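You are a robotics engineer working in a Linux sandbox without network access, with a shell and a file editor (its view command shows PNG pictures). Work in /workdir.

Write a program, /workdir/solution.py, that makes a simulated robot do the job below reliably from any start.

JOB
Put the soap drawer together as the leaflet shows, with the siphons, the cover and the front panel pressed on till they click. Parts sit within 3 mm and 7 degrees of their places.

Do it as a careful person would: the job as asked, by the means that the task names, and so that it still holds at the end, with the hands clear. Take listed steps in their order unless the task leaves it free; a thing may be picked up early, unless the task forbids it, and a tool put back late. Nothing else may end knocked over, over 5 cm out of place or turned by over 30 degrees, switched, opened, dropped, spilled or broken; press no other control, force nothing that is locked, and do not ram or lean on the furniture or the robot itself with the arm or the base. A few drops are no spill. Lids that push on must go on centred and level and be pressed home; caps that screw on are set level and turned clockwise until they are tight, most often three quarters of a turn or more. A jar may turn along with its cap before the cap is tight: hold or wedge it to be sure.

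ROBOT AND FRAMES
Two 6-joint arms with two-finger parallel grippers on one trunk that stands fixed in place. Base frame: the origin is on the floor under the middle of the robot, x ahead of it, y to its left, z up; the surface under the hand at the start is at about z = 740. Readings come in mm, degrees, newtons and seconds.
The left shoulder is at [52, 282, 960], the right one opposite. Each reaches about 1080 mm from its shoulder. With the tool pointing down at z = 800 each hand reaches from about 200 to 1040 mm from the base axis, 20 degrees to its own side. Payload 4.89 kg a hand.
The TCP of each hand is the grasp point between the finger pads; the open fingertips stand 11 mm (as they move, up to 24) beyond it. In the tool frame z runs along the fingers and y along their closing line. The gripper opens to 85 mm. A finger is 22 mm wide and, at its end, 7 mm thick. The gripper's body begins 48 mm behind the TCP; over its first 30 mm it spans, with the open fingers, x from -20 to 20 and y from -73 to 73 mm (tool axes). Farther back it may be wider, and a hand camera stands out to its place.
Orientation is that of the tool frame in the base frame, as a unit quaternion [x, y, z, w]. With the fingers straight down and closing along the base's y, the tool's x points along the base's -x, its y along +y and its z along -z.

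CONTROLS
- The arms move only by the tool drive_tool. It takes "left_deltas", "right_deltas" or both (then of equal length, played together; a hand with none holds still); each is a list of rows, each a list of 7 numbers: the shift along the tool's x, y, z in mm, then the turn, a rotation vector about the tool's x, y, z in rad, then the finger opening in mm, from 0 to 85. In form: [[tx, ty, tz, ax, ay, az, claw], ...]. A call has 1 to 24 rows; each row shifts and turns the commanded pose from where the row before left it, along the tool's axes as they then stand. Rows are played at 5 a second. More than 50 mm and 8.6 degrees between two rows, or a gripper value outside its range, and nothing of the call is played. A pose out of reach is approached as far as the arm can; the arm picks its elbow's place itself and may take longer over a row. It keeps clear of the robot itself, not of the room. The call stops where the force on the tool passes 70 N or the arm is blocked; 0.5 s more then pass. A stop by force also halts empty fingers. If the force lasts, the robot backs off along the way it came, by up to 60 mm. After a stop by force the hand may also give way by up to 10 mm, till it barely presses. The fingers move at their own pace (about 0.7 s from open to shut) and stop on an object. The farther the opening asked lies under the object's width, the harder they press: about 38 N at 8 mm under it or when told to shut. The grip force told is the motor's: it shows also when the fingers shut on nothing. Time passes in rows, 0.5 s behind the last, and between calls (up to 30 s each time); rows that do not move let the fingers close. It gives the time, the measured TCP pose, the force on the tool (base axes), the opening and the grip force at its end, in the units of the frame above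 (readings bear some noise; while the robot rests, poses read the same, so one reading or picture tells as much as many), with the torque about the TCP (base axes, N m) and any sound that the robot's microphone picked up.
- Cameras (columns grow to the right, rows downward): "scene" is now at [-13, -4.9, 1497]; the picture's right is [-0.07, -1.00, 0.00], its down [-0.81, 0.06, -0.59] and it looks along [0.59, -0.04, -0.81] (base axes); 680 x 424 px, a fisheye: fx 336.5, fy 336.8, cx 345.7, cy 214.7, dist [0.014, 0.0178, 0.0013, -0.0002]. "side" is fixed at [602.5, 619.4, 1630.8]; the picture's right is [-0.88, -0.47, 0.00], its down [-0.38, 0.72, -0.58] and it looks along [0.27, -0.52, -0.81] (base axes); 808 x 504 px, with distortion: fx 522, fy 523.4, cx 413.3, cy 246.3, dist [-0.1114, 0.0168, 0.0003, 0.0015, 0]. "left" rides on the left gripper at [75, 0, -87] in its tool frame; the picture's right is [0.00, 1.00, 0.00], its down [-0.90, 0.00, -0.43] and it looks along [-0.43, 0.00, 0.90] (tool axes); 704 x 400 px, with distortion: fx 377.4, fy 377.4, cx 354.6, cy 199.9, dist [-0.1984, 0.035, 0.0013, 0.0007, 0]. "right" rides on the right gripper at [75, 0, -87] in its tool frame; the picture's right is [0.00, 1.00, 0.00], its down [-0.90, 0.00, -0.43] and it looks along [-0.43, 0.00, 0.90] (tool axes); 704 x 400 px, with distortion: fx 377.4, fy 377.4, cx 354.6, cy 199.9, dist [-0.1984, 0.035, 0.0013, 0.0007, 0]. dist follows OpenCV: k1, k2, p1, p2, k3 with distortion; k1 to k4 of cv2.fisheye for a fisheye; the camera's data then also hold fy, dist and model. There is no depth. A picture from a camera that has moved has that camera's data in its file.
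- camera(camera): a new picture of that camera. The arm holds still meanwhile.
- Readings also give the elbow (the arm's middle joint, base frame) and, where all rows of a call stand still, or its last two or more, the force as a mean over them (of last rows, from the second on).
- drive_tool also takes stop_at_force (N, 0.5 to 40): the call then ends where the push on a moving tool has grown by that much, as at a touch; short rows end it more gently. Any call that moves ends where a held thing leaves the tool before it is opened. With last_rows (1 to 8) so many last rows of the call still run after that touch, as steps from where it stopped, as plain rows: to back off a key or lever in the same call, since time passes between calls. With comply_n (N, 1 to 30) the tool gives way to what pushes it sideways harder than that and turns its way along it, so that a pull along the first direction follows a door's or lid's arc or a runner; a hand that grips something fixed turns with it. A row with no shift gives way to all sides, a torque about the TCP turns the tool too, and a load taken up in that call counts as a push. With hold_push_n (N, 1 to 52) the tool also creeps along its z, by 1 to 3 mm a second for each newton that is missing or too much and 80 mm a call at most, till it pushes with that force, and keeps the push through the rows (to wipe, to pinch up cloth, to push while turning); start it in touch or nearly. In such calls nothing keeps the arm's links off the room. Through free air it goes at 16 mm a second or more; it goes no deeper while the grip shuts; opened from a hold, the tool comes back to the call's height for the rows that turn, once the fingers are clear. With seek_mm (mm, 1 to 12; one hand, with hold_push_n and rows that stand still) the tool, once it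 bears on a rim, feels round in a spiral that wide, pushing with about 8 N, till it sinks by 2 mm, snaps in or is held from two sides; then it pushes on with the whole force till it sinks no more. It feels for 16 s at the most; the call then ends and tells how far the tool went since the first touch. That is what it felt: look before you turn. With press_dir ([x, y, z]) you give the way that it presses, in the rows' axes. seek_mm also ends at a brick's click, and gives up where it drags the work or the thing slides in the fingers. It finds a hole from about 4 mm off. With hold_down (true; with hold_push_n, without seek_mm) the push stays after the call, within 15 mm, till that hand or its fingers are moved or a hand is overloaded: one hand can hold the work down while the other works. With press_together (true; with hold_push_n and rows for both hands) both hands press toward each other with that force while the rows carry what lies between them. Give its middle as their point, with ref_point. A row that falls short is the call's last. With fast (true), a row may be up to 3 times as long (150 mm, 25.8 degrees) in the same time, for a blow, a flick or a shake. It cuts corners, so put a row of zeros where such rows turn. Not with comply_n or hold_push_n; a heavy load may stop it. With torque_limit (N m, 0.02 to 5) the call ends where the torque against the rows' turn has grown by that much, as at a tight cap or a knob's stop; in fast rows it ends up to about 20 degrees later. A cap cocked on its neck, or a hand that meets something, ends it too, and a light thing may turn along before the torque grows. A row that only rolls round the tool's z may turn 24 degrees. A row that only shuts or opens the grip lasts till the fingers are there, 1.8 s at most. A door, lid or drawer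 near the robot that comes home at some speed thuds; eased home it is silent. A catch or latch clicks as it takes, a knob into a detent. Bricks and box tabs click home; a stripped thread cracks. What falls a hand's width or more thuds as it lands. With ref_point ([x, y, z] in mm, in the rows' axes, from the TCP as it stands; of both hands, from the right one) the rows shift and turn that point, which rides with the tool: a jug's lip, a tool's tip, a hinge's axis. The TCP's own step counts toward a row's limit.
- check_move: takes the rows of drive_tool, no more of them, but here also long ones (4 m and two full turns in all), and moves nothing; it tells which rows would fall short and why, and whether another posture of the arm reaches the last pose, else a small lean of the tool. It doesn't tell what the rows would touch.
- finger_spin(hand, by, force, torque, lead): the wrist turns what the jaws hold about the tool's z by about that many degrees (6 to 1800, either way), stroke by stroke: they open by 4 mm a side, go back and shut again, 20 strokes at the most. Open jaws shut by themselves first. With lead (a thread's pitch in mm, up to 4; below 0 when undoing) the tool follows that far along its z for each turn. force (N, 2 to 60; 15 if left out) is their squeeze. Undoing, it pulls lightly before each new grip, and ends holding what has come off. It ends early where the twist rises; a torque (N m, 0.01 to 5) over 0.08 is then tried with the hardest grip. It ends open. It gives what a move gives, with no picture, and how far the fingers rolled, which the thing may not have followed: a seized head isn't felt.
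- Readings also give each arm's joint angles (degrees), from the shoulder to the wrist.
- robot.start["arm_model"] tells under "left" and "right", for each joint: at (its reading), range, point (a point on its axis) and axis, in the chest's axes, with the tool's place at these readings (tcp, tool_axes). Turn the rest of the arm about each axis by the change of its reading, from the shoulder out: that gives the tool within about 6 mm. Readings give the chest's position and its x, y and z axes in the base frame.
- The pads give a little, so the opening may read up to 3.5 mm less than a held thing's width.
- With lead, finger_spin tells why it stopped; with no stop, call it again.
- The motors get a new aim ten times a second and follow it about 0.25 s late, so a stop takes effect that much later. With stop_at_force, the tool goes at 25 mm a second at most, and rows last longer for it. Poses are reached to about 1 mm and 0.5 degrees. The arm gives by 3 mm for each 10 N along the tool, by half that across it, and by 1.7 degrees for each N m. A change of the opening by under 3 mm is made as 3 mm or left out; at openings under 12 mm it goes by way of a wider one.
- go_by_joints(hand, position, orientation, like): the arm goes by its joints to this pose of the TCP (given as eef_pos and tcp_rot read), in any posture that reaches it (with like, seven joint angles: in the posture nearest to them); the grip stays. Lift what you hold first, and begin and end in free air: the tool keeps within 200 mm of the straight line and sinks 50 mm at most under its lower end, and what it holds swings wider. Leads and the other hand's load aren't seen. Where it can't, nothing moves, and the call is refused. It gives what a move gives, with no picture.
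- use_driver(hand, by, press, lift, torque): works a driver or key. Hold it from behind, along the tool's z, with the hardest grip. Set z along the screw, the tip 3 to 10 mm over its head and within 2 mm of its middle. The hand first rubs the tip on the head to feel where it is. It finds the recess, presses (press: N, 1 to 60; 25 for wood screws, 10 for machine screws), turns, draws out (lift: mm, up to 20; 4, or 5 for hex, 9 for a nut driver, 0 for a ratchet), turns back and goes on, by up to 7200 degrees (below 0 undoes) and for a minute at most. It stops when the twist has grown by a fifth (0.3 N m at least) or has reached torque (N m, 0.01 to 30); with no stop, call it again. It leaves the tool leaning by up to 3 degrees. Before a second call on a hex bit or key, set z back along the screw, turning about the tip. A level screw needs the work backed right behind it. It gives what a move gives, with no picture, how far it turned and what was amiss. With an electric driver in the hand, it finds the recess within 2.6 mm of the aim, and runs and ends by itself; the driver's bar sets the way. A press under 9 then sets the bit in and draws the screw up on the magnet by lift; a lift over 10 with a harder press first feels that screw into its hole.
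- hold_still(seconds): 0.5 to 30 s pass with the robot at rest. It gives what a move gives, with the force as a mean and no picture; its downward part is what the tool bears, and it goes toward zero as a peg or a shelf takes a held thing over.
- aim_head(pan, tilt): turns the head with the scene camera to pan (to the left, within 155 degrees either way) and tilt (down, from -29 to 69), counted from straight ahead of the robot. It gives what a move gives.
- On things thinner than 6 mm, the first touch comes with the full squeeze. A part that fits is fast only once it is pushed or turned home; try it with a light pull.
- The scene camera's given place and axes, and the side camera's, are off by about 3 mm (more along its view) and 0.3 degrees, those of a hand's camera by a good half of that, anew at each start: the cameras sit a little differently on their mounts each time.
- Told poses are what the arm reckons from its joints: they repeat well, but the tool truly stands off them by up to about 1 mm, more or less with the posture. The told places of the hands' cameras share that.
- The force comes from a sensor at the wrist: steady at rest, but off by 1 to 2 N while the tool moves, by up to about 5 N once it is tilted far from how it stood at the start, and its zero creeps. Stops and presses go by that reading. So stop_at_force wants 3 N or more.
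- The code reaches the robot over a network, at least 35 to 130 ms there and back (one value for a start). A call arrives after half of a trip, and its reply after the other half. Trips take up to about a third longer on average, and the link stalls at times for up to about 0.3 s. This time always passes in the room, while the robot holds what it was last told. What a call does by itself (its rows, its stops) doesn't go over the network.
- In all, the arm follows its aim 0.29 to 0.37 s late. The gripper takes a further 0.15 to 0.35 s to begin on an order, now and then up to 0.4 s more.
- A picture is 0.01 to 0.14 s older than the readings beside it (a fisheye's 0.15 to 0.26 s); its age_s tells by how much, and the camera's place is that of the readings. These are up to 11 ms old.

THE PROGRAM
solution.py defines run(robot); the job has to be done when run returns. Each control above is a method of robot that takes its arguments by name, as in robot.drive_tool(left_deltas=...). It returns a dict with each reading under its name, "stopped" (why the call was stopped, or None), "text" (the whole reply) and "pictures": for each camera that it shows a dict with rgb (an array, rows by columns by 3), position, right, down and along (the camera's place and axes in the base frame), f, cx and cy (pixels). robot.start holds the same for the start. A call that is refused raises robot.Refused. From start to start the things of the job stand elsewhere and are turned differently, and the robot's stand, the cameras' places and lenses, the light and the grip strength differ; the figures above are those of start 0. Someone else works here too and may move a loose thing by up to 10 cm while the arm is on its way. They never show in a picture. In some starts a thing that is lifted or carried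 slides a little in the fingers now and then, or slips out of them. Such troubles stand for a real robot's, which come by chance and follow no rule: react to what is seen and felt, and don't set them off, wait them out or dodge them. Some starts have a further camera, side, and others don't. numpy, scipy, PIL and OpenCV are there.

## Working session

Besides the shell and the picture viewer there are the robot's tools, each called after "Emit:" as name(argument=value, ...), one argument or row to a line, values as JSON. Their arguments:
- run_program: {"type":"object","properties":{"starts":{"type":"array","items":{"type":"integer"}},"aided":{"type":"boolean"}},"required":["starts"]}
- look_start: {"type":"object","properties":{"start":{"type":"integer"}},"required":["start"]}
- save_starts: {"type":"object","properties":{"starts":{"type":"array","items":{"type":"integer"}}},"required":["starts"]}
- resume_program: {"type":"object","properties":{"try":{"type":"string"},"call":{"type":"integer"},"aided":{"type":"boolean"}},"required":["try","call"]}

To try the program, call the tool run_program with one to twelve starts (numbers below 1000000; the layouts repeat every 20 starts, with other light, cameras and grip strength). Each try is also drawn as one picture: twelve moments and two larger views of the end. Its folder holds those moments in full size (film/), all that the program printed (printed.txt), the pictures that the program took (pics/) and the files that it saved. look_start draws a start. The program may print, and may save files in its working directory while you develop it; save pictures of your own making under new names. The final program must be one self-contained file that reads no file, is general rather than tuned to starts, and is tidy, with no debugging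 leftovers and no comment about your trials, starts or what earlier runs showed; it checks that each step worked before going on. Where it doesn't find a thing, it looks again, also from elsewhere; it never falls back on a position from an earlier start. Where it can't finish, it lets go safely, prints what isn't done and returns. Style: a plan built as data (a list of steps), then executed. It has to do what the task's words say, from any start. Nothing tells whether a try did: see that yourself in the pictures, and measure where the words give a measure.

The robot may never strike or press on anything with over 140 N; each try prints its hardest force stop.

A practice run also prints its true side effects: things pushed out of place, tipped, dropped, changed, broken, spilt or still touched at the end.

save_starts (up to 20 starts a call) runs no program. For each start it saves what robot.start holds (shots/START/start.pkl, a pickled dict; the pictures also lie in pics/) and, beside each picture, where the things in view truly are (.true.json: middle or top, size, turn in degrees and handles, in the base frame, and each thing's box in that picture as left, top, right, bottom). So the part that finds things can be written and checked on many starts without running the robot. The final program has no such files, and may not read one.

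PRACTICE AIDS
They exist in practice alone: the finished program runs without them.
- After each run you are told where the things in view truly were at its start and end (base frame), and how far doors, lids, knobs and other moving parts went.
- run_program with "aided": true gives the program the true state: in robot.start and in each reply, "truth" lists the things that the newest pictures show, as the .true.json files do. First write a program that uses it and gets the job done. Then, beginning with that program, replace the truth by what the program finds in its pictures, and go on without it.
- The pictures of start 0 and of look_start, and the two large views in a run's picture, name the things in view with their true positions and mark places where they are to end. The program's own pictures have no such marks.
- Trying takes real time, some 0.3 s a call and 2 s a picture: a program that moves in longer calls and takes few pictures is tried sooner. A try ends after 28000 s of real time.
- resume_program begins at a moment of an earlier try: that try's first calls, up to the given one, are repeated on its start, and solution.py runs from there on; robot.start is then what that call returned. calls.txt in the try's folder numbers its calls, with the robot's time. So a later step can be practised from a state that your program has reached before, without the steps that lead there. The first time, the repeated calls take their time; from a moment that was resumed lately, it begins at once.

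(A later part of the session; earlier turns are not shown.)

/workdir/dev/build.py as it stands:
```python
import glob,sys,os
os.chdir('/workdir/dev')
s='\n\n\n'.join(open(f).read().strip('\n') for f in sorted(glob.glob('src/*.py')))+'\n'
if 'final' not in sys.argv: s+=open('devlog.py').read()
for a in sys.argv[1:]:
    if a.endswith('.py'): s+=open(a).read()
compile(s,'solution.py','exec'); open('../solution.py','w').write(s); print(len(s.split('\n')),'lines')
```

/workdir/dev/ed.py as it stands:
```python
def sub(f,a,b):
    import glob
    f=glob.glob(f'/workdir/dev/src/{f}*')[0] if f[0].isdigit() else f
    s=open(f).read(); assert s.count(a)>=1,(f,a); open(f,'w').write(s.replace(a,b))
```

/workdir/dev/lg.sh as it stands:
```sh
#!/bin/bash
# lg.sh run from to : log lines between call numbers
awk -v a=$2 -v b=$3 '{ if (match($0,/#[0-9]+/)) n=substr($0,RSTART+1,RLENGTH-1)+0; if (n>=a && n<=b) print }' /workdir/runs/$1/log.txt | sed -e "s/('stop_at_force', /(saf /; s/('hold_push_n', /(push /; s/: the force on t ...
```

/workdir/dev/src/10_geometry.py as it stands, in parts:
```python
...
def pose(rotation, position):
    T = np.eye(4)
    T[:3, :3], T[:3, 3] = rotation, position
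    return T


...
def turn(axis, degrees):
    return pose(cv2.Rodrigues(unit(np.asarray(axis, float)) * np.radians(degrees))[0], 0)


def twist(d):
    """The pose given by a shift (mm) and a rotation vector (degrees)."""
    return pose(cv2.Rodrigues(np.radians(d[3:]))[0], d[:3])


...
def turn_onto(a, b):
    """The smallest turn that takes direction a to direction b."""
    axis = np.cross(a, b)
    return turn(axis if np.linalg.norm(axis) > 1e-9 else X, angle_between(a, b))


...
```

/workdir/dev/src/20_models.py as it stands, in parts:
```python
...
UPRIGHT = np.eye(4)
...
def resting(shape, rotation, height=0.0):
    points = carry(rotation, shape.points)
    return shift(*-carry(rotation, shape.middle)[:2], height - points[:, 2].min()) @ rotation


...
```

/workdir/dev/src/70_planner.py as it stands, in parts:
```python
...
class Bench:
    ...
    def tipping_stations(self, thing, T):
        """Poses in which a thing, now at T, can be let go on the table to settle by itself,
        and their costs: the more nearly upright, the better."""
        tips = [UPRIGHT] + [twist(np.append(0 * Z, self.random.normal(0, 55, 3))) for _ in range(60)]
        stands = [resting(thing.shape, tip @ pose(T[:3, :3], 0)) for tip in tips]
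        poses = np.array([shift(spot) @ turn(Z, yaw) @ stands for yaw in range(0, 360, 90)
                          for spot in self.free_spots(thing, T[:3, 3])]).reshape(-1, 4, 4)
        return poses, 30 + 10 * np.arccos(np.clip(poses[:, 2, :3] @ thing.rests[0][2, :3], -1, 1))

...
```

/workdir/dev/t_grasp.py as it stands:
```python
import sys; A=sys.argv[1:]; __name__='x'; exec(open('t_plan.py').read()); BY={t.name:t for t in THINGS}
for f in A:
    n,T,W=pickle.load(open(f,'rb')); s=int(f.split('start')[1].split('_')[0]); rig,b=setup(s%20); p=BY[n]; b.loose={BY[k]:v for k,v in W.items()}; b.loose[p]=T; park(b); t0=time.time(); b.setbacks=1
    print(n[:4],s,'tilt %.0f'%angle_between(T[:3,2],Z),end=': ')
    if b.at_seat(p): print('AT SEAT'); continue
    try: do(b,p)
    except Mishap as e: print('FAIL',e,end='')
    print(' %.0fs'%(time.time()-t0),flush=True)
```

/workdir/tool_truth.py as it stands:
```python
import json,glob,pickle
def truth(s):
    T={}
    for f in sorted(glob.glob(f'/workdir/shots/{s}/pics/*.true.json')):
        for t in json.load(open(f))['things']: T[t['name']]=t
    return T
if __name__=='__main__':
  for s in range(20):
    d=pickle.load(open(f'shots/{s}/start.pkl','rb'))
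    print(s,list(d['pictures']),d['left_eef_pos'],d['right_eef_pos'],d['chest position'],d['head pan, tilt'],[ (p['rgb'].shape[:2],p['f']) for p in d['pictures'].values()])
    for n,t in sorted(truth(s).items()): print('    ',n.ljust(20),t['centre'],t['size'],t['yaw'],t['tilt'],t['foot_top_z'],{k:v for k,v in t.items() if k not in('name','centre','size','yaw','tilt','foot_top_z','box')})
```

```bash
cd /workdir/dev; export OMP_NUM_THREADS=1 OPENBLAS_NUM_THREADS=1; python3 build.py; cat t_plan.py | head -60; cat sf.py | head -40; (timeout 550 python3 t_survey.py ../runs/013_* > /tmp/s1.txt 2>&1 &) ; timeout 550 python3 t_survey.py ../runs/009_* ; cat /tmp/s1.txt
```

```text
1733 lines
import glob,time,sys
for f in sorted(glob.glob('src/*.py'))+['dbg.py']: exec(open(f).read())
from tool_truth import truth
from types import SimpleNamespace as NS
def world(s):
    tr=truth(s); W={}
    def put(th,n,rest,dy=0):
        t=tr[n]; W[th]=shift(*t['centre'][:2],740)@turn(Z,t['yaw']+dy)@th.rests[rest]
    put(DRAWER,'soap drawer',0); W[DRAWER]=W[DRAWER]@shift(-4,0,0); put(FLAP,'liquid flap',1); put(BLOCK,'liquid flap',0); put(COVER,'siphon cover',0)
    put(BLUE_SIPHON,'softener siphon',int(tr['softener siphon']['tilt']>45),180); put(YELLOW_SIPHON,'bleach siphon',int(tr['bleach siphon']['tilt']>45),180)
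    ly=tr['drawer front panel']['tilt']>45; put(PANEL,'drawer front panel',3*ly,180*ly)
    W[LEAFLET]=pickle.load(open(f'world{s}.pkl','rb'))[0]['leaflet']
    return W
def setup(s):
    rig=Rig(NS(start=pickle.load(open(f'../shots/{s}/start.pkl','rb')))); b=Bench(rig.arms); b.loose=world(s); b.table=pickle.load(open(f'world{s}.pkl','rb'))[1]
    for a in rig.arms: a.mount=inverse(a.tool)@told_camera(rig.reading['pictures'][a.side])
    return rig,b
def jump(a,T,gap=None):
    a.aim=T; a.rig.reading[a.side+'_eef_pos']=T[:3,3]; a.rig.reading[a.side+'_tcp_rot']=Rotation.from_matrix(T[:3,:3]).as_quat()
    if gap is not None: a.rig.reading[a.side+'_finger_gap']=gap
TR=[]
def trav(b,a,T):
    if lengths_along([a.aim,T])[-1]<3: return 99
    r=np.array([a.aim,*b.route(a,T)]); fine=np.array([p@twist(untwist(inverse(p)@q)*t) for p,q in zip(r,r[1:]) for t in (0,.33,.66)])
    B=a.linkage.balls(a.linkage.posture(fine),a.gap)
    if a.load: B=np.hstack([B,placed(fine,as_balls(a.load.thing,a.load.pose))]); TR.append(fine@a.load.pose)
    jump(a,T); return clearance(B,b.obstacles()).min()
def park(b,*but):
    for a in b.arms:
        if a not in but: trav(b,a,a.own_side(PARKED))
def do(b,p):
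      for i in range(6):
        h=b.handling(p); a=h.arm; g=h.grasp; print(f'{a.side[0]}{g.width:.0f}{"*"*(g.spare<10)}/{tilt_of(g.pose):.0f}/{tilt_of(b.loose[p]@g.pose):.0f}:{g.cost:.0f}',end='')
        park(b,a); jump(a,a.aim,min(85,g.width+g.spare)); c0=trav(b,a,b.loose[p]@g.pose@STANDOFF); jump(a,shift(0,0,b.lift(p,b.loose[p]))@b.loose[p]@g.pose,g.width); del b.loose[p]; a.load=Load(p,inverse(g.pose),g,g.width)
        up=12 if h.station is not None else p.seat.entry+HOVER
        pl=b.handiest(a,*(b.seats(p) if h.station is None else (h.station[None],np.zeros(1))),max(up,LIFT))
        c=trav(b,a,shift(0,0,up)@pl@g.pose); a.load=None; b.loose[p]=pl; jump(a,pl@g.pose@STANDOFF)
        print(f'({c0:.0f},{c:.0f})' if c<5 or c0<10 else '',end=' ')
        if h.station is None: a2,T=b.pusher(p); print("" if a2 is a else "P2",end=""); return True
        if not any(abs(r[2,:3]@h.station[2,:3]-1)<1e-6 for r in p.rests): print('TIP%.0f'%angle_between(pl[2,:3],p.rests[0][2,:3]),end=' '); return True
if __name__=='__main__':
 ims=[]
 for s in map(int,sys.argv[1:]):
  rig,b=setup(s); t0=time.time(); TR.clear(); park(b)
  im=cv2.resize(b.table*40+150,None,fx=2,fy=2)[...,None].repeat(3,2); px=lambda P:np.int32((P-GRID[0,0])[...,1::-1]/2)
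  for t,T in b.loose.items():
      for u in px(carry(T,t.shape.points)): cv2.circle(im,tuple(map(int,u)),0,(0,0,0))
  print(s,end=' ')
  h=b.drawer_handling(PARTS)
  if h: print('DR',six(inverse(b.loose[DRAWER])@h.station)[[0,1,5]].round(),end=' '); b.loose[DRAWER]=h.station
  for p in PARTS:
    print('|',end='')
    try: do(b,p)
    except Mishap as e:
        print('FAIL',e,end='')
        for a in b.arms: a.load=None
    b.loose.pop(p,None); b.fitted.append(p)
  print(' %.0fs'%(time.time()-t0))
  for t in TR:
      for T in t: cv2.circle(im,tuple(map(int,px(T[:3,3]))),1,(255,0,0) if T[2,3]<790 else (0,0,255))
# sf.py run:call[:thing] ... : show (and redo) recorded single-view fits
import glob,sys
for f in sorted(glob.glob('/workdir/dev/src/*.py'))+['/workdir/dev/dbg.py']: exec(open(f).read())
BY={t.name:t for t in THINGS}
def rec_view(run,r):
    fs=sorted(glob.glob(f'/workdir/runs/{run}/pics/*_{r["tag"][1]}.png'))
    ev=[(np.linalg.norm(np.array(json.load(open(f.replace('.png','.json')))['position'])-r['raw']),f) for f in fs] if 'raw' in r else None
    if ev: f=[f for e,f in ev if e<0.06]; f=f[r.get('nth',0)] if len(f)>1 else f[0]
    else:
        calls=[int(l.split()[0]) for l in open(f'/workdir/runs/{run}/calls.txt') if l.strip().endswith('camera')]
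        al=[f for f in sorted(glob.glob(f'/workdir/runs/{run}/pics/*.png')) if '/000_' not in f]
        assert len(al)==len(calls),(len(al),len(calls)); f=al[calls.index(r['tag'][0])]
    v=View(loadpic(f),None,r["balls"],r["hue"]); v.eye=r["eye"]; v.axes=r.get("axes",v.axes); return v
def redo(run,r,v=None):
    v=v or rec_view(run,r); cov=[(BY[n].shape,T) for n,T in r['covers'] if n]
    return v,fit(BY[r['thing']],r['guess'],[v],r['frame'],r['doubt'],cov,r['reaches'])
if __name__=='__main__':
    ims=[]
    for a in sys.argv[1:]:
        run,n,*th=a.split(':')
        r=[r for r in pickle.load(open(f'/workdir/runs/{run}/fits.pkl','rb')) if r['tag'][0]==int(n) and (not th or th[0] in r['thing'])][-1]
        v,q=redo(run,r); im=overlay(v,[(BY[r['thing']].shape,q.pose)],sc=1.5 if BY[r['thing']].shape.radius<50 else .7,crop=(480,360))
        cv2.putText(im,f"{a} {r['support']:.2f} {q.support:.2f}",(3,14),0,.5,(0,0,255),1); ims.append(im)
    grid(ims,min(3,len(ims)))
009_start40 84 85 95 94 90 61 88 86 27s
009_start41 97 88 94 93 95 61 96 95 24s
009_start42 95 89 93 91 96 62 90 99 26s
009_start43 89 86 92 95 95 71 97 99 21s
009_start44 92 87 85 97 87 67 99 98 24s
009_start46 86 84 92 95 90 68 99 98 22s
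009_start47 91 83 95 86 86 70 98 95 19s
009_start49 87 88 91 94 94 78 94 83 24s
009_start50 95 80 96 96 98 67 99 97 25s
009_start51 87 82 96 95 91 64 96 99 24s
013_start21 96 87 96 91 94 60 97 96 25s
013_start22 91 90 92 93 97 64 93 99 27s
013_start23 87 88 86 94 93 67 97 99 25s
013_start24 93 87 89 95 94 61 98 98 24s
013_start25 81 90 95 93 94 62 93 99 22s
013_start26 80 83 91 94 92 60 97 99 21s
013_start27 89 85 90 91 91 70 97 95 19s
013_start29 94 92 94 94 94 78 95 96 20s
013_start31 89 85 94 95 94 68 91 95 25s
013_start32 80 90 95 95 91 71 90 92 18s
```

```bash
cd /workdir/dev; export OMP_NUM_THREADS=1 OPENBLAS_NUM_THREADS=1; python3 - <<'E'
from ed import sub
sub('70','''        tips = [UPRIGHT] + [twist(np.append(0 * Z, self.random.normal(0, 55, 3))) for _ in range(60)]
        stands = [resting(thing.shape, tip @ pose(T[:3, :3], 0)) for tip in tips]
''','''        stands = [resting(thing.shape, turn(Y, angle) @ turn_onto(axis, Y))
                  for axis in (X, Y, Z) for angle in range(0, 360, 15)]
''')
sub('70','30 + 10 * np.arccos','30 + 15 * np.arccos')
E
ls /tmp/tum_* | awk 'NR%2' | xargs timeout 560 python3 t_grasp.py > /tmp/g1.txt 2>&1 &
ls /tmp/tum_* | awk 'NR%2==0' | xargs timeout 560 python3 t_grasp.py; wait; cat /tmp/g1.txt
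```

```text
yell 22 tilt 75: r14/90/15:15 r14/38/37:9 r14/0/0:2  11s
flap 21 tilt 65: l4*/30/38:63 TIP99  6s
cove 21 tilt 178: r57*/165/15:87 TIP105  3s
yell 23 tilt 1: AT SEAT
flap 24 tilt 57: r4*/30/28:60 TIP99  4s
cove 24 tilt 3: r14/0/3:1  0s
yell 25 tilt 0: AT SEAT
flap 26 tilt 2: AT SEAT
cove 26 tilt 0: AT SEAT
yell 27 tilt 16: r14*/30/19:39 r14/0/0:2  14s
flap 29 tilt 1: r12/0/1:0  0s
cove 29 tilt 12: r14/0/12:2  0s
flap 22 tilt 59: l12/8/51:7  0s
cove 22 tilt 0: AT SEAT
yell 21 tilt 0: AT SEAT
flap 23 tilt 1: AT SEAT
cove 23 tilt 1: AT SEAT
yell 24 tilt 9: r14*/30/25:38 r14/0/0:2  15s
flap 25 tilt 58: l50*/60/2:48 TIP159  3s
cove 25 tilt 0: AT SEAT
yell 26 tilt 0: AT SEAT
flap 27 tilt 59: l12/8/51:8  0s
cove 27 tilt 40: l14/30/10:8 r14/0/0:0  1s
yell 29 tilt 120: r18/90/30:17 r14/45/30:9 l14/0/0:2  13s
flap 31 tilt 0: AT SEAT
```

```bash
cd /workdir/dev; export OMP_NUM_THREADS=1 OPENBLAS_NUM_THREADS=1; python3 - <<'E'
from ed import sub
sub('70','''        and their costs: the more nearly upright, the better."""''','''        and their costs: the shorter its fall into a good rest, the better."""''')
sub('70','''        return poses, 30 + 15 * np.arccos(np.clip(poses[:, 2, :3] @ thing.rests[0][2, :3], -1, 1))
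''','''        ups = (np.array(thing.rests)[:, None] @ thing.twins)[..., 2, :3]
        falls = np.arccos(np.clip(ups @ poses[:, 2, :3].T, -1, 1)).min(1)
        falls[:thing.safe_rests] += 0.2
        return poses, 30 + 15 * falls.min(0) + 40 * (falls.argmin(0) >= thing.safe_rests)
''')
E
cat t_rest.py; timeout 560 python3 t_grasp.py /tmp/tum_015_start21_[02].pkl /tmp/tum_015_start2[45]_0.pkl & timeout 560 python3 t_rest.py 6; wait
```

```text
import sys; A=sys.argv[1:]; __name__='x'; exec(open('t_plan.py').read())
rng=np.random.default_rng(0)
for s in map(int,A):
  for n,p in enumerate(PARTS):
    if p is BLUE_SIPHON: continue
    for k,rest in enumerate(p.rests):
        if k==0 and p is not FLAP or p is FLAP and k in(1,2): continue
        rig,b=setup(s); park(b); t0=time.time()
        for q in PARTS[:n]: del b.loose[q]; b.fitted.append(q)
        b.loose[p]=shift(b.free_spots(p,b.loose[p][:3,3])[0])@turn(Z,rng.uniform(0,360))@rest; print(s,p.name,k,end=': ')
        try: do(b,p)
        except Mishap as e: print('FAIL',e,end='')
        print(' %.0fs'%(time.time()-t0))
print([len(makeshift_grasps(p)) for p in PARTS])
flap 21 tilt 65: l4*/60/20:66 TIP105  6s
cove 21 tilt 178: r57*/165/15:96 r57*/135/45:70 TIP75  6s
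flap 24 tilt 57: r4*/60/8:64 TIP75  4s
flap 25 tilt 58: l50*/60/2:51 TIP159  2s
6 flap 0: l24*/39/45:30  2s
6 flap 3: l50*/135/45:53 TIP21  4s
6 yellow siphon 1: l14/38/37:9 l14/0/0:2  8s
6 yellow siphon 2: l18/90/29:16 l14/38/37:9 l14/0/0:2  14s
6 yellow siphon 3: l18/120/60:23 l14/38/37:9 l14/0/0:2  13s
6 cover 1: l57*/135/45:70 TIP75  3s
6 front panel 1: r24/45/45:10(9,12) r24/0/0:2(9,7)  3s
6 front panel 2: r24/45/45:10(9,12) r24/0/0:2(9,8)  3s
6 front panel 3: r72/90/45:19 r24/45/45:10(9,12) r24/0/0:2(9,7)  5s
6 front panel 4: r72/90/45:19 r24/45/45:10(9,12) l24/0/0:2  6s
6 front panel 5: r24*/135/45:25 r24/45/45:10(9,12) l24/0/0:2  9s
[2672, 1152, 1148, 1292, 3572]
```

```bash
cd /workdir/dev; python3 build.py
```

```text
1736 lines
```

Emit:
run_program(
  starts=[46],
)

```text
start 46: the program ran to its end; ended at 265 s after 136 calls; force stops 0; side effects: none; picture: runs/016_start46/film.png
truly, at the start (base frame, mm): soap drawer middle [702.0, 104.0, 767.0], turned -123.0 degrees; liquid flap middle [716.0, 304.0, 771.0], turned -104.0 degrees; softener siphon middle [610.0, 275.0, 755.0], turned -8.0 degrees; bleach siphon middle [559.0, 367.0, 763.0], turned -90.0 degrees; siphon cover middle [704.0, -182.0, 751.0], turned 32.0 degrees; drawer front panel middle [566.0, -220.0, 776.0], turned -143.0 degrees; slotted block middle [716.0, 304.0, 749.0], turned -104.0 degrees
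truly, at the end (base frame, mm): soap drawer middle [702.0, 103.0, 767.0], turned -123.0 degrees; liquid flap middle [698.0, 146.0, 769.0], turned -123.0 degrees; softener siphon middle [717.0, 75.0, 770.0], turned -33.0 degrees; bleach siphon middle [685.0, 25.0, 770.0], turned -174.0 degrees; siphon cover middle [701.0, 50.0, 801.0], turned 58.0 degrees; drawer front panel middle [638.0, 3.0, 776.0], turned -123.0 degrees; slotted block middle [716.0, 304.0, 749.0], turned -104.0 degrees
The soap drawer is put together.
```

```bash
cd /workdir/dev; grep -E "MISHAP|HANDLING|PUSHED|cpu|bare" ../runs/016_start46/log.txt | cut -c1-120; grep "fit#" ../runs/016_start46/log.txt | grep cover | cut -c1-110
```

```text
HANDLING drawer None
HANDLING flap ('left', 12, 12.0, 'lean 0', 'cost 0.2', False)
  bare front panel 0.02
PUSHED flap True
HANDLING blue siphon ('left', 14, 12.0, 'lean 52', 'cost 10.2', array([576., 260., 740.,   0.,   0.,   0.]))
  bare front panel 0.01
HANDLING blue siphon ('left', 14, 12.0, 'lean 0', 'cost 1.8', False)
  bare front panel 0.02
HANDLING yellow siphon ('left', 14, 12.0, 'lean 0', 'cost 1.9', False)
HANDLING cover ('right', 14, 12.0, 'lean 0', 'cost 0.9', False)
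HANDLING front panel ('right', 23.6, 12.0, 'lean 0', 'cost 2.2', False)
cpu 29.625028152000002
    fit#98 cover u0.88/0.86 d [ 1.4  1.8  0.5 -0.1  0.1 -0.1] at [ 703.9 -181.9  752. ]
    fit#101 cover u0.84/0.82 d [-0.1  0.5  0.6 -0.2 -0.   0.1] at [ 703.9 -181.6  752.1]
    fit#104 cover u0.87/0.79 d [ 0.3 -0.1 -0.4  0.1 -0.1  0. ] at [ 703.6 -182.   764.2]
    fit#104 cover u0.87/0.79 d [ 0.4 -0.1 -0.5  0.1 -0.3  0. ] at [ 703.6 -181.9  764.3]
    fit#107 cover u0.82/0.79 d [ 0.1  0.  -0.  -0.  -0.1  0.1] at [701.9  49.4 814.7]
    fit#107 cover u0.83/0.79 d [ 0.2 -0.  -0.  -0.  -0.5  0. ] at [701.8  49.4 814.8]
```

View /workdir/runs/016_start46/film.png

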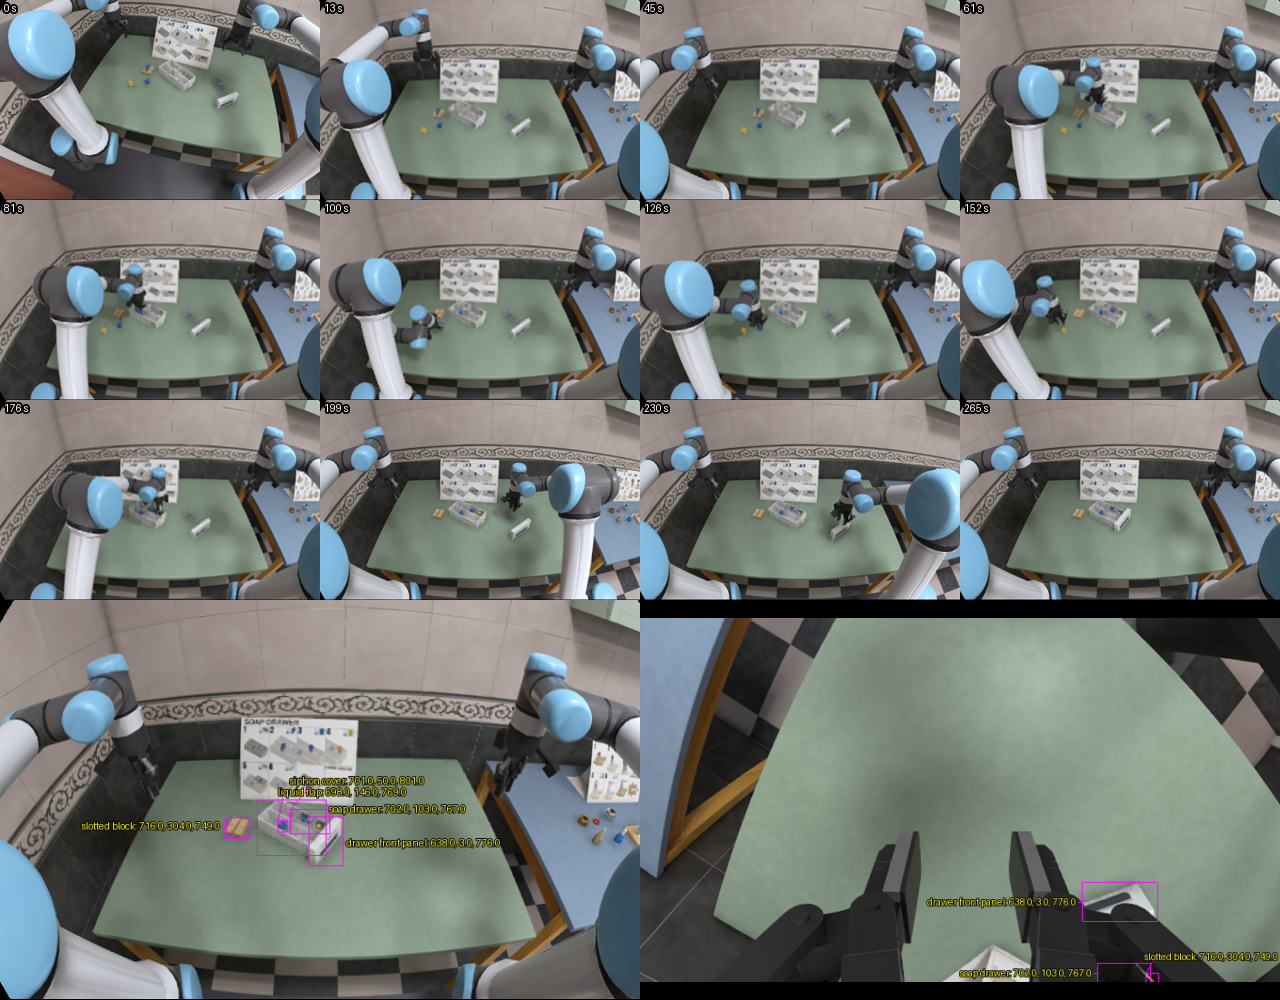

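```bash
cd /workdir/dev; ls ../runs/016_start46; cp ../solution.py /tmp/sol_016.py
```

```text
calls.txt
ex.pkl
film
film.png
fits.pkl
log.txt
pics
printed.txt
solution.py
```

Emit:
run_program(
  starts=[100,101,102,103,104,105,107,108,109,110],
)

```text
start 100: the program ran to its end; ended at 460 s after 237 calls; force stops 0; side effects: none; picture: runs/017_start100/film.png
truly, at the start (base frame, mm): soap drawer middle [821.0, 133.0, 767.0], turned -120.0 degrees; liquid flap middle [993.0, 284.0, 771.0], turned -62.0 degrees; softener siphon middle [801.0, 322.0, 755.0], turned 174.0 degrees; bleach siphon middle [865.0, 453.0, 754.0], turned 171.0 degrees; siphon cover middle [916.0, -168.0, 751.0], turned 139.0 degrees; drawer front panel middle [750.0, -111.0, 752.0], turned -143.0 degrees
truly, at the end (base frame, mm): soap drawer middle [823.0, 133.0, 767.0], turned -120.0 degrees; liquid flap middle [816.0, 176.0, 769.0], turned -120.0 degrees; softener siphon middle [839.0, 106.0, 770.0], turned -38.0 degrees; bleach siphon middle [810.0, 55.0, 770.0], turned -1.0 degrees; siphon cover middle [825.0, 80.0, 801.0], turned 61.0 degrees; drawer front panel middle [765.0, 30.0, 776.0], turned -120.0 degrees
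press the blue siphon onto its post: the blue siphon does not sit in the fingers so that it can be placed
The soap drawer is put together.

start 101: the program ran to its end; ended at 335 s after 171 calls; force stops 0; side effects: none; picture: runs/017_start101/film.png
truly, at the start (base frame, mm): soap drawer middle [765.0, -34.0, 767.0], turned 151.0 degrees; liquid flap middle [900.0, 162.0, 771.0], turned -98.0 degrees; softener siphon middle [733.0, 126.0, 755.0], turned 149.0 degrees; bleach siphon middle [881.0, 246.0, 754.0], turned 151.0 degrees; siphon cover middle [828.0, -387.0, 751.0], turned -61.0 degrees; drawer front panel middle [714.0, -345.0, 776.0], turned -164.0 degrees; slotted block middle [900.0, 162.0, 749.0], turned -98.0 degrees
truly, at the end (base frame, mm): soap drawer middle [765.0, -34.0, 767.0], turned 151.0 degrees; liquid flap middle [808.0, -27.0, 769.0], turned -28.0 degrees; softener siphon middle [738.0, -50.0, 770.0], turned 0.0 degrees; bleach siphon middle [687.0, -21.0, 770.0], turned 61.0 degrees; siphon cover middle [713.0, -36.0, 801.0], turned -29.0 degrees; drawer front panel middle [662.0, 23.0, 776.0], turned 151.0 degrees
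The soap drawer is put together.

start 102: the program ran to its end; ended at 450 s after 221 calls; force stops 0; side effects: none; picture: runs/017_start102/film.png
truly, at the start (base frame, mm): soap drawer middle [831.0, -125.0, 767.0], turned -72.0 degrees; liquid flap middle [880.0, 132.0, 771.0], turned -80.0 degrees; softener siphon middle [731.0, 52.0, 755.0], turned -79.0 degrees; bleach siphon middle [711.0, 149.0, 754.0], turned -9.0 degrees; siphon cover middle [944.0, -455.0, 751.0], turned -75.0 degrees; drawer front panel middle [786.0, -382.0, 776.0], turned 140.0 degrees; slotted block middle [880.0, 132.0, 749.0], turned -80.0 degrees
truly, at the end (base frame, mm): soap drawer middle [835.0, -127.0, 767.0], turned -71.0 degrees; liquid flap middle [798.0, -104.0, 769.0], turned -71.0 degrees; softener siphon middle [865.0, -133.0, 770.0], turned -13.0 degrees; bleach siphon middle [884.0, -189.0, 770.0], turned -47.0 degrees; siphon cover middle [875.0, -161.0, 801.0], turned -71.0 degrees; drawer front panel middle [873.0, -239.0, 776.0], turned -71.0 degrees
slide the flap down between its ribs: the flap has slipped out of the fingers
The soap drawer is put together.

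start 103: the program ran to its end; ended at 316 s after 158 calls; force stops 0; side effects: none; picture: runs/017_start103/film.png
truly, at the start (base frame, mm): soap drawer middle [643.0, -23.0, 767.0], turned -90.0 degrees; liquid flap middle [798.0, 196.0, 771.0], turned -60.0 degrees; softener siphon middle [769.0, 43.0, 755.0], turned 16.0 degrees; bleach siphon middle [788.0, 99.0, 754.0], turned -9.0 degrees; siphon cover middle [800.0, -237.0, 751.0], turned -42.0 degrees; drawer front panel middle [578.0, -289.0, 776.0], turned -164.0 degrees; slotted block middle [798.0, 196.0, 749.0], turned -60.0 degrees
truly, at the end (base frame, mm): soap drawer middle [643.0, -22.0, 767.0], turned -89.0 degrees; liquid flap middle [616.0, 11.0, 769.0], turned -89.0 degrees; softener siphon middle [671.0, -38.0, 770.0], turned -176.0 degrees; bleach siphon middle [672.0, -97.0, 770.0], turned 120.0 degrees; siphon cover middle [671.0, -67.0, 801.0], turned -89.0 degrees; drawer front panel middle [645.0, -141.0, 776.0], turned -89.0 degrees
The soap drawer is put together.

start 104: the program ran to its end; ended at 316 s after 158 calls; force stops 0; side effects: none; picture: runs/017_start104/film.png
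truly, at the start (base frame, mm): soap drawer middle [740.0, -100.0, 767.0], turned 63.0 degrees; liquid flap middle [918.0, 76.0, 771.0], turned -84.0 degrees; softener siphon middle [769.0, 129.0, 755.0], turned 77.0 degrees; bleach siphon middle [841.0, 269.0, 754.0], turned 56.0 degrees; siphon cover middle [936.0, -303.0, 751.0], turned -69.0 degrees; drawer front panel middle [842.0, -353.0, 776.0], turned -176.0 degrees
truly, at the end (base frame, mm): soap drawer middle [741.0, -99.0, 767.0], turned 62.0 degrees; liquid flap middle [749.0, -142.0, 769.0], turned -117.0 degrees; softener siphon middle [724.0, -72.0, 770.0], turned 168.0 degrees; bleach siphon middle [751.0, -20.0, 770.0], turned -160.0 degrees; siphon cover middle [737.0, -46.0, 801.0], turned -117.0 degrees; drawer front panel middle [795.0, 6.0, 776.0], turned 62.0 degrees
The soap drawer is put together.

start 105: the program ran to its end; ended at 552 s after 269 calls; force stops 0; side effects: none; picture: runs/017_start105/film.png
truly, at the start (base frame, mm): soap drawer middle [675.0, 88.0, 767.0], turned 10.0 degrees; liquid flap middle [805.0, 245.0, 771.0], turned -72.0 degrees; softener siphon middle [637.0, 253.0, 755.0], turned 162.0 degrees; bleach siphon middle [563.0, 299.0, 763.0], turned -85.0 degrees; siphon cover middle [689.0, -140.0, 751.0], turned -149.0 degrees; drawer front panel middle [570.0, -92.0, 776.0], turned -168.0 degrees; slotted block middle [805.0, 245.0, 749.0], turned -72.0 degrees
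truly, at the end (base frame, mm): soap drawer middle [676.0, 91.0, 767.0], turned 11.0 degrees; liquid flap middle [648.0, 58.0, 769.0], turned -169.0 degrees; softener siphon middle [686.0, 120.0, 770.0], turned -28.0 degrees; bleach siphon middle [744.0, 132.0, 770.0], turned -124.0 degrees; siphon cover middle [715.0, 126.0, 801.0], turned 11.0 degrees; drawer front panel middle [792.0, 114.0, 776.0], turned 11.0 degrees
press the blue siphon onto its post: the blue siphon has slipped out of the fingers
press the cover on over the siphons: the cover has been moved
press the cover on over the siphons: the cover has slipped out of the fingers
The soap drawer is put together.

start 107: the program ran to its end; ended at 371 s after 178 calls; force stops 0; side effects: none; picture: runs/017_start107/film.png
truly, at the start (base frame, mm): soap drawer middle [638.0, -40.0, 767.0], turned 84.0 degrees; liquid flap middle [740.0, 170.0, 771.0], turned -75.0 degrees; softener siphon middle [616.0, 195.0, 763.0], turned -78.0 degrees; bleach siphon middle [701.0, 311.0, 754.0], turned -112.0 degrees; siphon cover middle [821.0, -270.0, 751.0], turned -167.0 degrees; drawer front panel middle [599.0, -254.0, 776.0], turned 158.0 degrees; slotted block middle [740.0, 170.0, 749.0], turned -75.0 degrees
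truly, at the end (base frame, mm): soap drawer middle [636.0, -40.0, 767.0], turned 84.0 degrees; liquid flap middle [659.0, -77.0, 769.0], turned -96.0 degrees; softener siphon middle [611.0, -21.0, 770.0], turned -95.0 degrees; bleach siphon middle [617.0, 38.0, 770.0], turned 51.0 degrees; siphon cover middle [613.0, 8.0, 801.0], turned 84.0 degrees; drawer front panel middle [648.0, 78.0, 776.0], turned 84.0 degrees
press the cover on over the siphons: the cover has been moved
The soap drawer is put together.

start 108: the program ran to its end; ended at 374 s after 196 calls; force stops 0; side effects: none; picture: runs/017_start108/film.png
truly, at the start (base frame, mm): soap drawer middle [795.0, -64.0, 767.0], turned 8.0 degrees; liquid flap middle [756.0, 81.0, 771.0], turned -124.0 degrees; softener siphon middle [801.0, 182.0, 763.0], turned -83.0 degrees; bleach siphon middle [839.0, 242.0, 754.0], turned -37.0 degrees; siphon cover middle [854.0, -310.0, 751.0], turned -111.0 degrees; drawer front panel middle [700.0, -282.0, 752.0], turned 42.0 degrees; slotted block middle [756.0, 81.0, 749.0], turned -124.0 degrees
truly, at the end (base frame, mm): soap drawer middle [702.0, -63.0, 767.0], turned 8.0 degrees; liquid flap middle [672.0, -95.0, 769.0], turned -172.0 degrees; softener siphon middle [714.0, -34.0, 770.0], turned -20.0 degrees; bleach siphon middle [772.0, -25.0, 770.0], turned 131.0 degrees; siphon cover middle [743.0, -30.0, 801.0], turned -171.0 degrees; drawer front panel middle [819.0, -46.0, 776.0], turned 8.0 degrees
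have the drawer within reach: the drawer is not where it was
The soap drawer is put together.

start 109: the program ran to its end; ended at 359 s after 194 calls; force stops 0; side effects: none; picture: runs/017_start109/film.png
truly, at the start (base frame, mm): soap drawer middle [677.0, -101.0, 767.0], turned 163.0 degrees; liquid flap middle [733.0, 55.0, 771.0], turned -104.0 degrees; softener siphon middle [606.0, 121.0, 763.0], turned -102.0 degrees; bleach siphon middle [587.0, 180.0, 754.0], turned -145.0 degrees; siphon cover middle [847.0, -319.0, 751.0], turned -74.0 degrees; drawer front panel middle [740.0, -308.0, 776.0], turned -153.0 degrees; slotted block middle [733.0, 55.0, 749.0], turned -104.0 degrees
truly, at the end (base frame, mm): soap drawer middle [676.0, -100.0, 767.0], turned 163.0 degrees; liquid flap middle [717.0, -84.0, 769.0], turned -17.0 degrees; softener siphon middle [653.0, -121.0, 770.0], turned 151.0 degrees; bleach siphon middle [597.0, -103.0, 770.0], turned 40.0 degrees; siphon cover middle [625.0, -112.0, 801.0], turned -18.0 degrees; drawer front panel middle [564.0, -64.0, 776.0], turned 163.0 degrees
press the blue siphon onto its post: the blue siphon is not where it was
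The soap drawer is put together.

start 110: the program ran to its end; ended at 451 s after 226 calls; force stops 0; side effects: none; picture: runs/017_start110/film.png
truly, at the start (base frame, mm): soap drawer middle [836.0, 58.0, 767.0], turned -146.0 degrees; liquid flap middle [931.0, 295.0, 771.0], turned -85.0 degrees; softener siphon middle [845.0, 239.0, 755.0], turned 72.0 degrees; bleach siphon middle [760.0, 332.0, 754.0], turned 112.0 degrees; siphon cover middle [870.0, -133.0, 751.0], turned 79.0 degrees; drawer front panel middle [755.0, -202.0, 752.0], turned 16.0 degrees; slotted block middle [931.0, 295.0, 749.0], turned -85.0 degrees
truly, at the end (base frame, mm): soap drawer middle [836.0, 58.0, 767.0], turned -146.0 degrees; liquid flap middle [849.0, 100.0, 769.0], turned -146.0 degrees; softener siphon middle [838.0, 27.0, 770.0], turned -145.0 degrees; bleach siphon middle [789.0, -6.0, 770.0], turned 136.0 degrees; siphon cover middle [814.0, 10.0, 801.0], turned 34.0 degrees; drawer front panel middle [738.0, -8.0, 776.0], turned -146.0 degrees
press the cover on over the siphons: the cover is not where it was
The soap drawer is put together.
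```

```bash
cd /workdir/dev; cat > chk.py <<'E'
# chk.py: lines "start  drawer(x y z yaw) flap(..) blue(x y z) yellow(x y z) cover(..) panel(..)" on stdin
import sys,numpy as np
SEAT=dict(flap=(-34,-27.4,769,180),blue=(16,27.4,770,0),yellow=(75.5,27.4,770,0),cover=(45.4,27.4,801,180),panel=(118.6,0,776,360))
for l in sys.stdin:
    if not l.strip(): continue
    s,*v=l.split(); v=list(map(float,v)); x,y,z,a=v[:4]; v=v[4:]; c,n=np.cos(np.radians(a)),np.sin(np.radians(a)); o=[]
    for k,(u,w,h,per) in SEAT.items():
        p,v=v[:3],v[3:]; e=np.hypot(p[0]-x-c*u+n*w,p[1]-y-n*u-c*w); t=''
        if per: t='/%.0f°'%abs((v[0]-a+per/2)%per-per/2); v=v[1:]
        o.append(f'{k[:2]} {e:.1f},{p[2]-h:+.0f}{t}')
    print(s,*o,sep='  ')
E
python3 chk.py <<'E'
100 823 133 767 -120 816 176 769 -120 839 106 770 810 55 770 825 80 801 61 765 30 776 -120
101 765 -34 767 151 808 -27 769 -28 738 -50 770 687 -21 770 713 -36 801 -29 662 23 776 151
102 835 -127 767 -71 798 -104 769 -71 865 -133 770 884 -189 770 875 -161 801 -71 873 -239 776 -71
103 643 -22 767 -89 616 11 769 -89 671 -38 770 672 -97 770 671 -67 801 -89 645 -141 776 -89
104 741 -99 767 62 749 -142 769 -117 724 -72 770 751 -20 770 737 -46 801 -117 795 6 776 62
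105 676 91 767 11 648 58 769 -169 686 120 770 744 132 770 715 126 801 11 792 114 776 11
107 636 -40 767 84 659 -77 769 -96 611 -21 770 617 38 770 613 8 801 84 648 78 776 84
108 702 -63 767 8 672 -95 769 -172 714 -34 770 772 -25 770 743 -30 801 -171 819 -46 776 8
109 676 -100 767 163 717 -84 769 -17 653 -121 770 597 -103 770 625 -112 801 -18 564 -64 776 163
110 836 58 767 -146 849 100 769 -146 838 27 770 789 -6 770 814 10 801 34 738 -8 776 -146
E
bash lg.sh 017_start108 14 24 130 | tail -14; grep -E "MISHAP|HANDLING drawer|find#.* drawer" ../runs/017_start108/log.txt | cut -c1-150; grep -h "HANDLING drawer" ../runs/017*/log.txt | sort | uniq -c | cut -c1-120
```

```text
100  fl 0.3,+0/0°  bl 0.6,+0  ye 1.5,+0  co 1.0,+0/1°  pa 1.3,+0/0°
101  fl 0.5,+0/1°  bl 0.3,+0  ye 1.4,+0  co 1.0,+0/0°  pa 0.9,+0/0°
102  fl 0.2,+0/0°  bl 1.1,+0  ye 1.6,+0  co 0.7,+0/0°  pa 0.6,+0/0°
103  fl 1.1,+0/0°  bl 0.6,+0  ye 0.3,+0  co 0.2,+0/0°  pa 0.4,+0/0°
104  fl 0.3,+0/1°  bl 0.3,+0  ye 1.4,+0  co 1.1,+0/1°  pa 1.7,+0/0°
105  fl 0.4,+0/0°  bl 1.1,+0  ye 0.9,+0  co 0.7,+0/0°  pa 0.6,+0/0°
107  fl 0.8,+0/0°  bl 0.6,+0  ye 0.4,+0  co 0.5,+0/0°  pa 0.4,+0/0°
108  fl 0.2,+0/0°  bl 0.4,+0  ye 1.0,+0  co 0.5,+0/1°  pa 0.7,+0/0°
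109  fl 0.5,+0/0°  bl 0.6,+0  ye 1.7,+0  co 1.0,+0/1°  pa 1.9,+0/0°
110  fl 0.3,+0/0°  bl 0.7,+0  ye 1.0,+0  co 0.3,+0/0°  pa 0.5,+0/0°
 find#14 cover u0.98/0.97 [ 854.9 -311.3 751.5] tilt 0
 find#14 slotted block u0.92/0.90 [757.1 81.7 749. ] tilt 0
 find#14 flap u0.83/0.75 [756.9 81.8 770.9] tilt 0
 find#14 blue siphon u0.99/0.99 [802.2 182.7 763. ] tilt 0
 find#14 yellow siphon u0.99/0.99 [841.3 243.5 754.4] tilt 75
HANDLING drawer ('right', 2.5, 12.0, 'lean 0', 'cost 0.2', array([756. , -85.5, 740. , 0. , 0. , 7.9]))
 #15 t57.4 r rows2 [499.8, -399.7, 1109.8] F [0.8, 0.7, -0.7] gap 14.8 off 0.2 
 #16 t62.4 r rows21 [805.7, -61.6, 852.7] F [-0.2, 0.3, 0.0] gap 14.8 off 1.4 
 bare drawer 0.10
 fit#18 drawer u0.27/0.21 d [ 3. 1.6 -0.6 0. -0.1 -0.3] at [799.3 -62.4 766.9]
MISHAP#18 the drawer is not where it was
 #19 t65.2 r rows9 [805.8, -61.6, 952.5] F [0.0, 0.3, -0.4] gap 14.8 off 0.9 
 #20 t69.9 r rows20 [499.4, -399.7, 1110.5] F [0.0, 0.1, -0.6] gap 14.8 off 0.6 
 #23 t74.5 l rows13 [646.5, 181.1, 1120.4] F [0.6, 0.3, 1.1] gap 85.3 off 0.6 
  find#14 drawer u0.85/0.83 [796.3 -64.  767.5] tilt 0
HANDLING drawer ('right', 2.5, 12.0, 'lean 0', 'cost 0.2', array([756. , -85.5, 740. ,   0. ,   0. ,   7.9]))
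MISHAP#18 the drawer is not where it was
  find#33 drawer u0.91/0.91 [705.3 -67.1 767.5] tilt 0
HANDLING drawer None
      1 HANDLING drawer ('right', 2.5, 12.0, 'lean 0', 'cost 0.2', array([756. , -85.5, 740. ,   0. ,   0. ,   7.9]))
     10 HANDLING drawer None
```

```bash
cd /workdir/dev; for s in 100 102 105 107 109 110; do echo == $s; grep -E "MISHAP|HANDLING|TUMBLED|PUSHED" ../runs/017_start$s/log.txt | grep -v "drawer None" | sed -e "s/array//; s/  */ /g; s/HANDLING/H/" | cut -c1-110; done
```

```text
== 100
H flap ('left', 12, 12.0, 'lean 15', 'cost 3.2', False)
PUSHED flap True
H blue siphon ('left', 14, 12.0, 'lean 60', 'cost 10.6', ([768., 324., 740., 0., 0., 0.]))
MISHAP#47 the blue siphon does not sit in the fingers so that it can be placed
 TUMBLED#81 blue siphon u0.94/0.92 [768. 322.4 754.9] tilt 78
H blue siphon ('left', 14, 12.0, 'lean 52', 'cost 9.7', ([752., 324., 740., 0., 0., 180.]))
H blue siphon ('left', 14, 12.0, 'lean 0', 'cost 1.9', False)
H yellow siphon ('left', 14, 12.0, 'lean 60', 'cost 11.3', ([848., 452., 740., 0., 0., 120.]))
H yellow siphon ('left', 14, 12.0, 'lean 0', 'cost 1.8', False)
H cover ('right', 14, 12.0, 'lean 8', 'cost 1.9', False)
H front panel ('right', 72, 12.0, 'lean 90', 'cost 18.7', ([ 770. , -92.8, 815. , -29.6, -110.4, 110.4]))
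H front panel ('right', 23.6, 12.0, 'lean 45', 'cost 10.3', ([ 752., -124., 740., 0., 0., 30.]))
H front panel ('right', 23.6, 12.0, 'lean 0', 'cost 2.2', False)
== 102
H flap ('left', 12, 12.0, 'lean 0', 'cost 1.1', False)
MISHAP#25 the flap has slipped out of the fingers
 TUMBLED#55 flap u0.91/0.89 [788. 62. 744.7] tilt 84
H flap ('left', 24, 6.0, 'lean 84', 'cost 43.3', ([816. , 235.2, 742. , -64.8, 64.8, 72. ]))
H flap ('left', 24, 6.0, 'lean 39', 'cost 30.1', False)
PUSHED flap True
H blue siphon ('left', 14, 12.0, 'lean 45', 'cost 9.3', ([688., 36., 740., 0., 0., 0.]))
H blue siphon ('right', 14, 12.0, 'lean 0', 'cost 1.8', False)
H yellow siphon ('right', 14, 12.0, 'lean 38', 'cost 8.9', ([ 736., 148., 740., -0., -0., -150.]))
H yellow siphon ('right', 14, 12.0, 'lean 0', 'cost 2.0', False)
H cover ('right', 14, 12.0, 'lean 0', 'cost 1.0', False)
H front panel ('right', 23.6, 12.0, 'lean 0', 'cost 2.2', False)
== 105
H flap ('left', 12, 12.0, 'lean 0', 'cost 0.2', False)
PUSHED flap True
H blue siphon ('left', 14, 12.0, 'lean 38', 'cost 9.3', ([672., 260., 740., 0., 0., 180.]))
MISHAP#51 the blue siphon has slipped out of the fingers
 TUMBLED#80 blue siphon u0.60/0.51 [573.3 408.4 759.4] tilt 79
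H blue siphon ('left', 14, 12.0, 'lean 60', 'cost 10.2', ([592., 404., 740., -0., -0., -90.]))
H blue siphon ('left', 14, 12.0, 'lean 0', 'cost 1.9', False)
H yellow siphon ('left', 14, 12.0, 'lean 0', 'cost 1.9', False)
H cover ('left', 14, 12.0, 'lean 0', 'cost 0.8', False)
MISHAP#143 the cover has been moved
 TUMBLED#172 cover u0.60/0.44 [ 638.4 -206.6 751.4] tilt 0
H cover ('right', 14, 12.0, 'lean 0', 'cost 1.2', False)
MISHAP#184 the cover has slipped out of the fingers
 TUMBLED#215 cover u0.85/0.84 [718.6 125.9 805.6] tilt 5
PUSHED cover False
H cover ('left', 14, 12.0, 'lean 0', 'cost 0.9', False)
H front panel ('left', 23.6, 12.0, 'lean 0', 'cost 2.2', False)
== 107
H flap ('left', 12, 12.0, 'lean 0', 'cost 0.2', False)
PUSHED flap True
H blue siphon ('right', 14, 12.0, 'lean 0', 'cost 1.8', False)
H yellow siphon ('left', 14, 12.0, 'lean 38', 'cost 8.6', ([688., 292., 740., 0., 0., 0.]))
H yellow siphon ('left', 14, 12.0, 'lean 0', 'cost 1.8', False)
H cover ('right', 14, 12.0, 'lean 0', 'cost 0.8', False)
MISHAP#101 the cover has been moved
 TUMBLED#131 cover u0.81/0.77 [ 750.3 -299.9 750.5] tilt 2
H cover ('right', 14, 12.0, 'lean 0', 'cost 1.1', False)
H front panel ('right', 23.6, 12.0, 'lean 0', 'cost 2.2', False)
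== 109
H flap ('right', 12, 12.0, 'lean 0', 'cost 0.2', False)
PUSHED flap True
H blue siphon ('right', 14, 12.0, 'lean 0', 'cost 1.8', False)
MISHAP#44 the blue siphon is not where it was
 TUMBLED#73 blue siphon u0.91/0.87 [537. 87.4 762.7] tilt 0
H blue siphon ('left', 14, 12.0, 'lean 0', 'cost 1.9', False)
H yellow siphon ('left', 14, 12.0, 'lean 38', 'cost 8.7', ([576., 164., 740., 0., 0., 150.]))
H yellow siphon ('right', 14, 12.0, 'lean 0', 'cost 1.8', False)
H cover ('right', 14, 12.0, 'lean 0', 'cost 0.8', False)
H front panel ('right', 23.6, 12.0, 'lean 0', 'cost 2.2', False)
== 110
H flap ('left', 12, 12.0, 'lean 0', 'cost 0.4', False)
PUSHED flap True
H blue siphon ('left', 14, 12.0, 'lean 45', 'cost 9.4', ([816., 228., 740., 0., 0., 60.]))
H blue siphon ('left', 14, 12.0, 'lean 0', 'cost 1.9', False)
H yellow siphon ('left', 14, 12.0, 'lean 38', 'cost 8.6', ([ 752., 356., 740., -0., -0., -120.]))
H yellow siphon ('left', 14, 12.0, 'lean 0', 'cost 1.8', False)
H cover ('right', 14, 12.0, 'lean 0', 'cost 0.9', False)
MISHAP#119 the cover is not where it was
 TUMBLED#149 cover u0.89/0.85 [ 881.7 -189.3 750.8] tilt 0
H cover ('right', 14, 12.0, 'lean 0', 'cost 1.1', False)
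H front panel ('right', 72, 12.0, 'lean 90', 'cost 18.6', ([ 722. , -188.8, 815. , 87.8, -23.5, -23.5]))
H front panel ('right', 23.6, 12.0, 'lean 45', 'cost 10.2', ([ 688., -188., 740., -0., -0., -120.]))
H front panel ('right', 23.6, 12.0, 'lean 0', 'cost 2.2', False)
```

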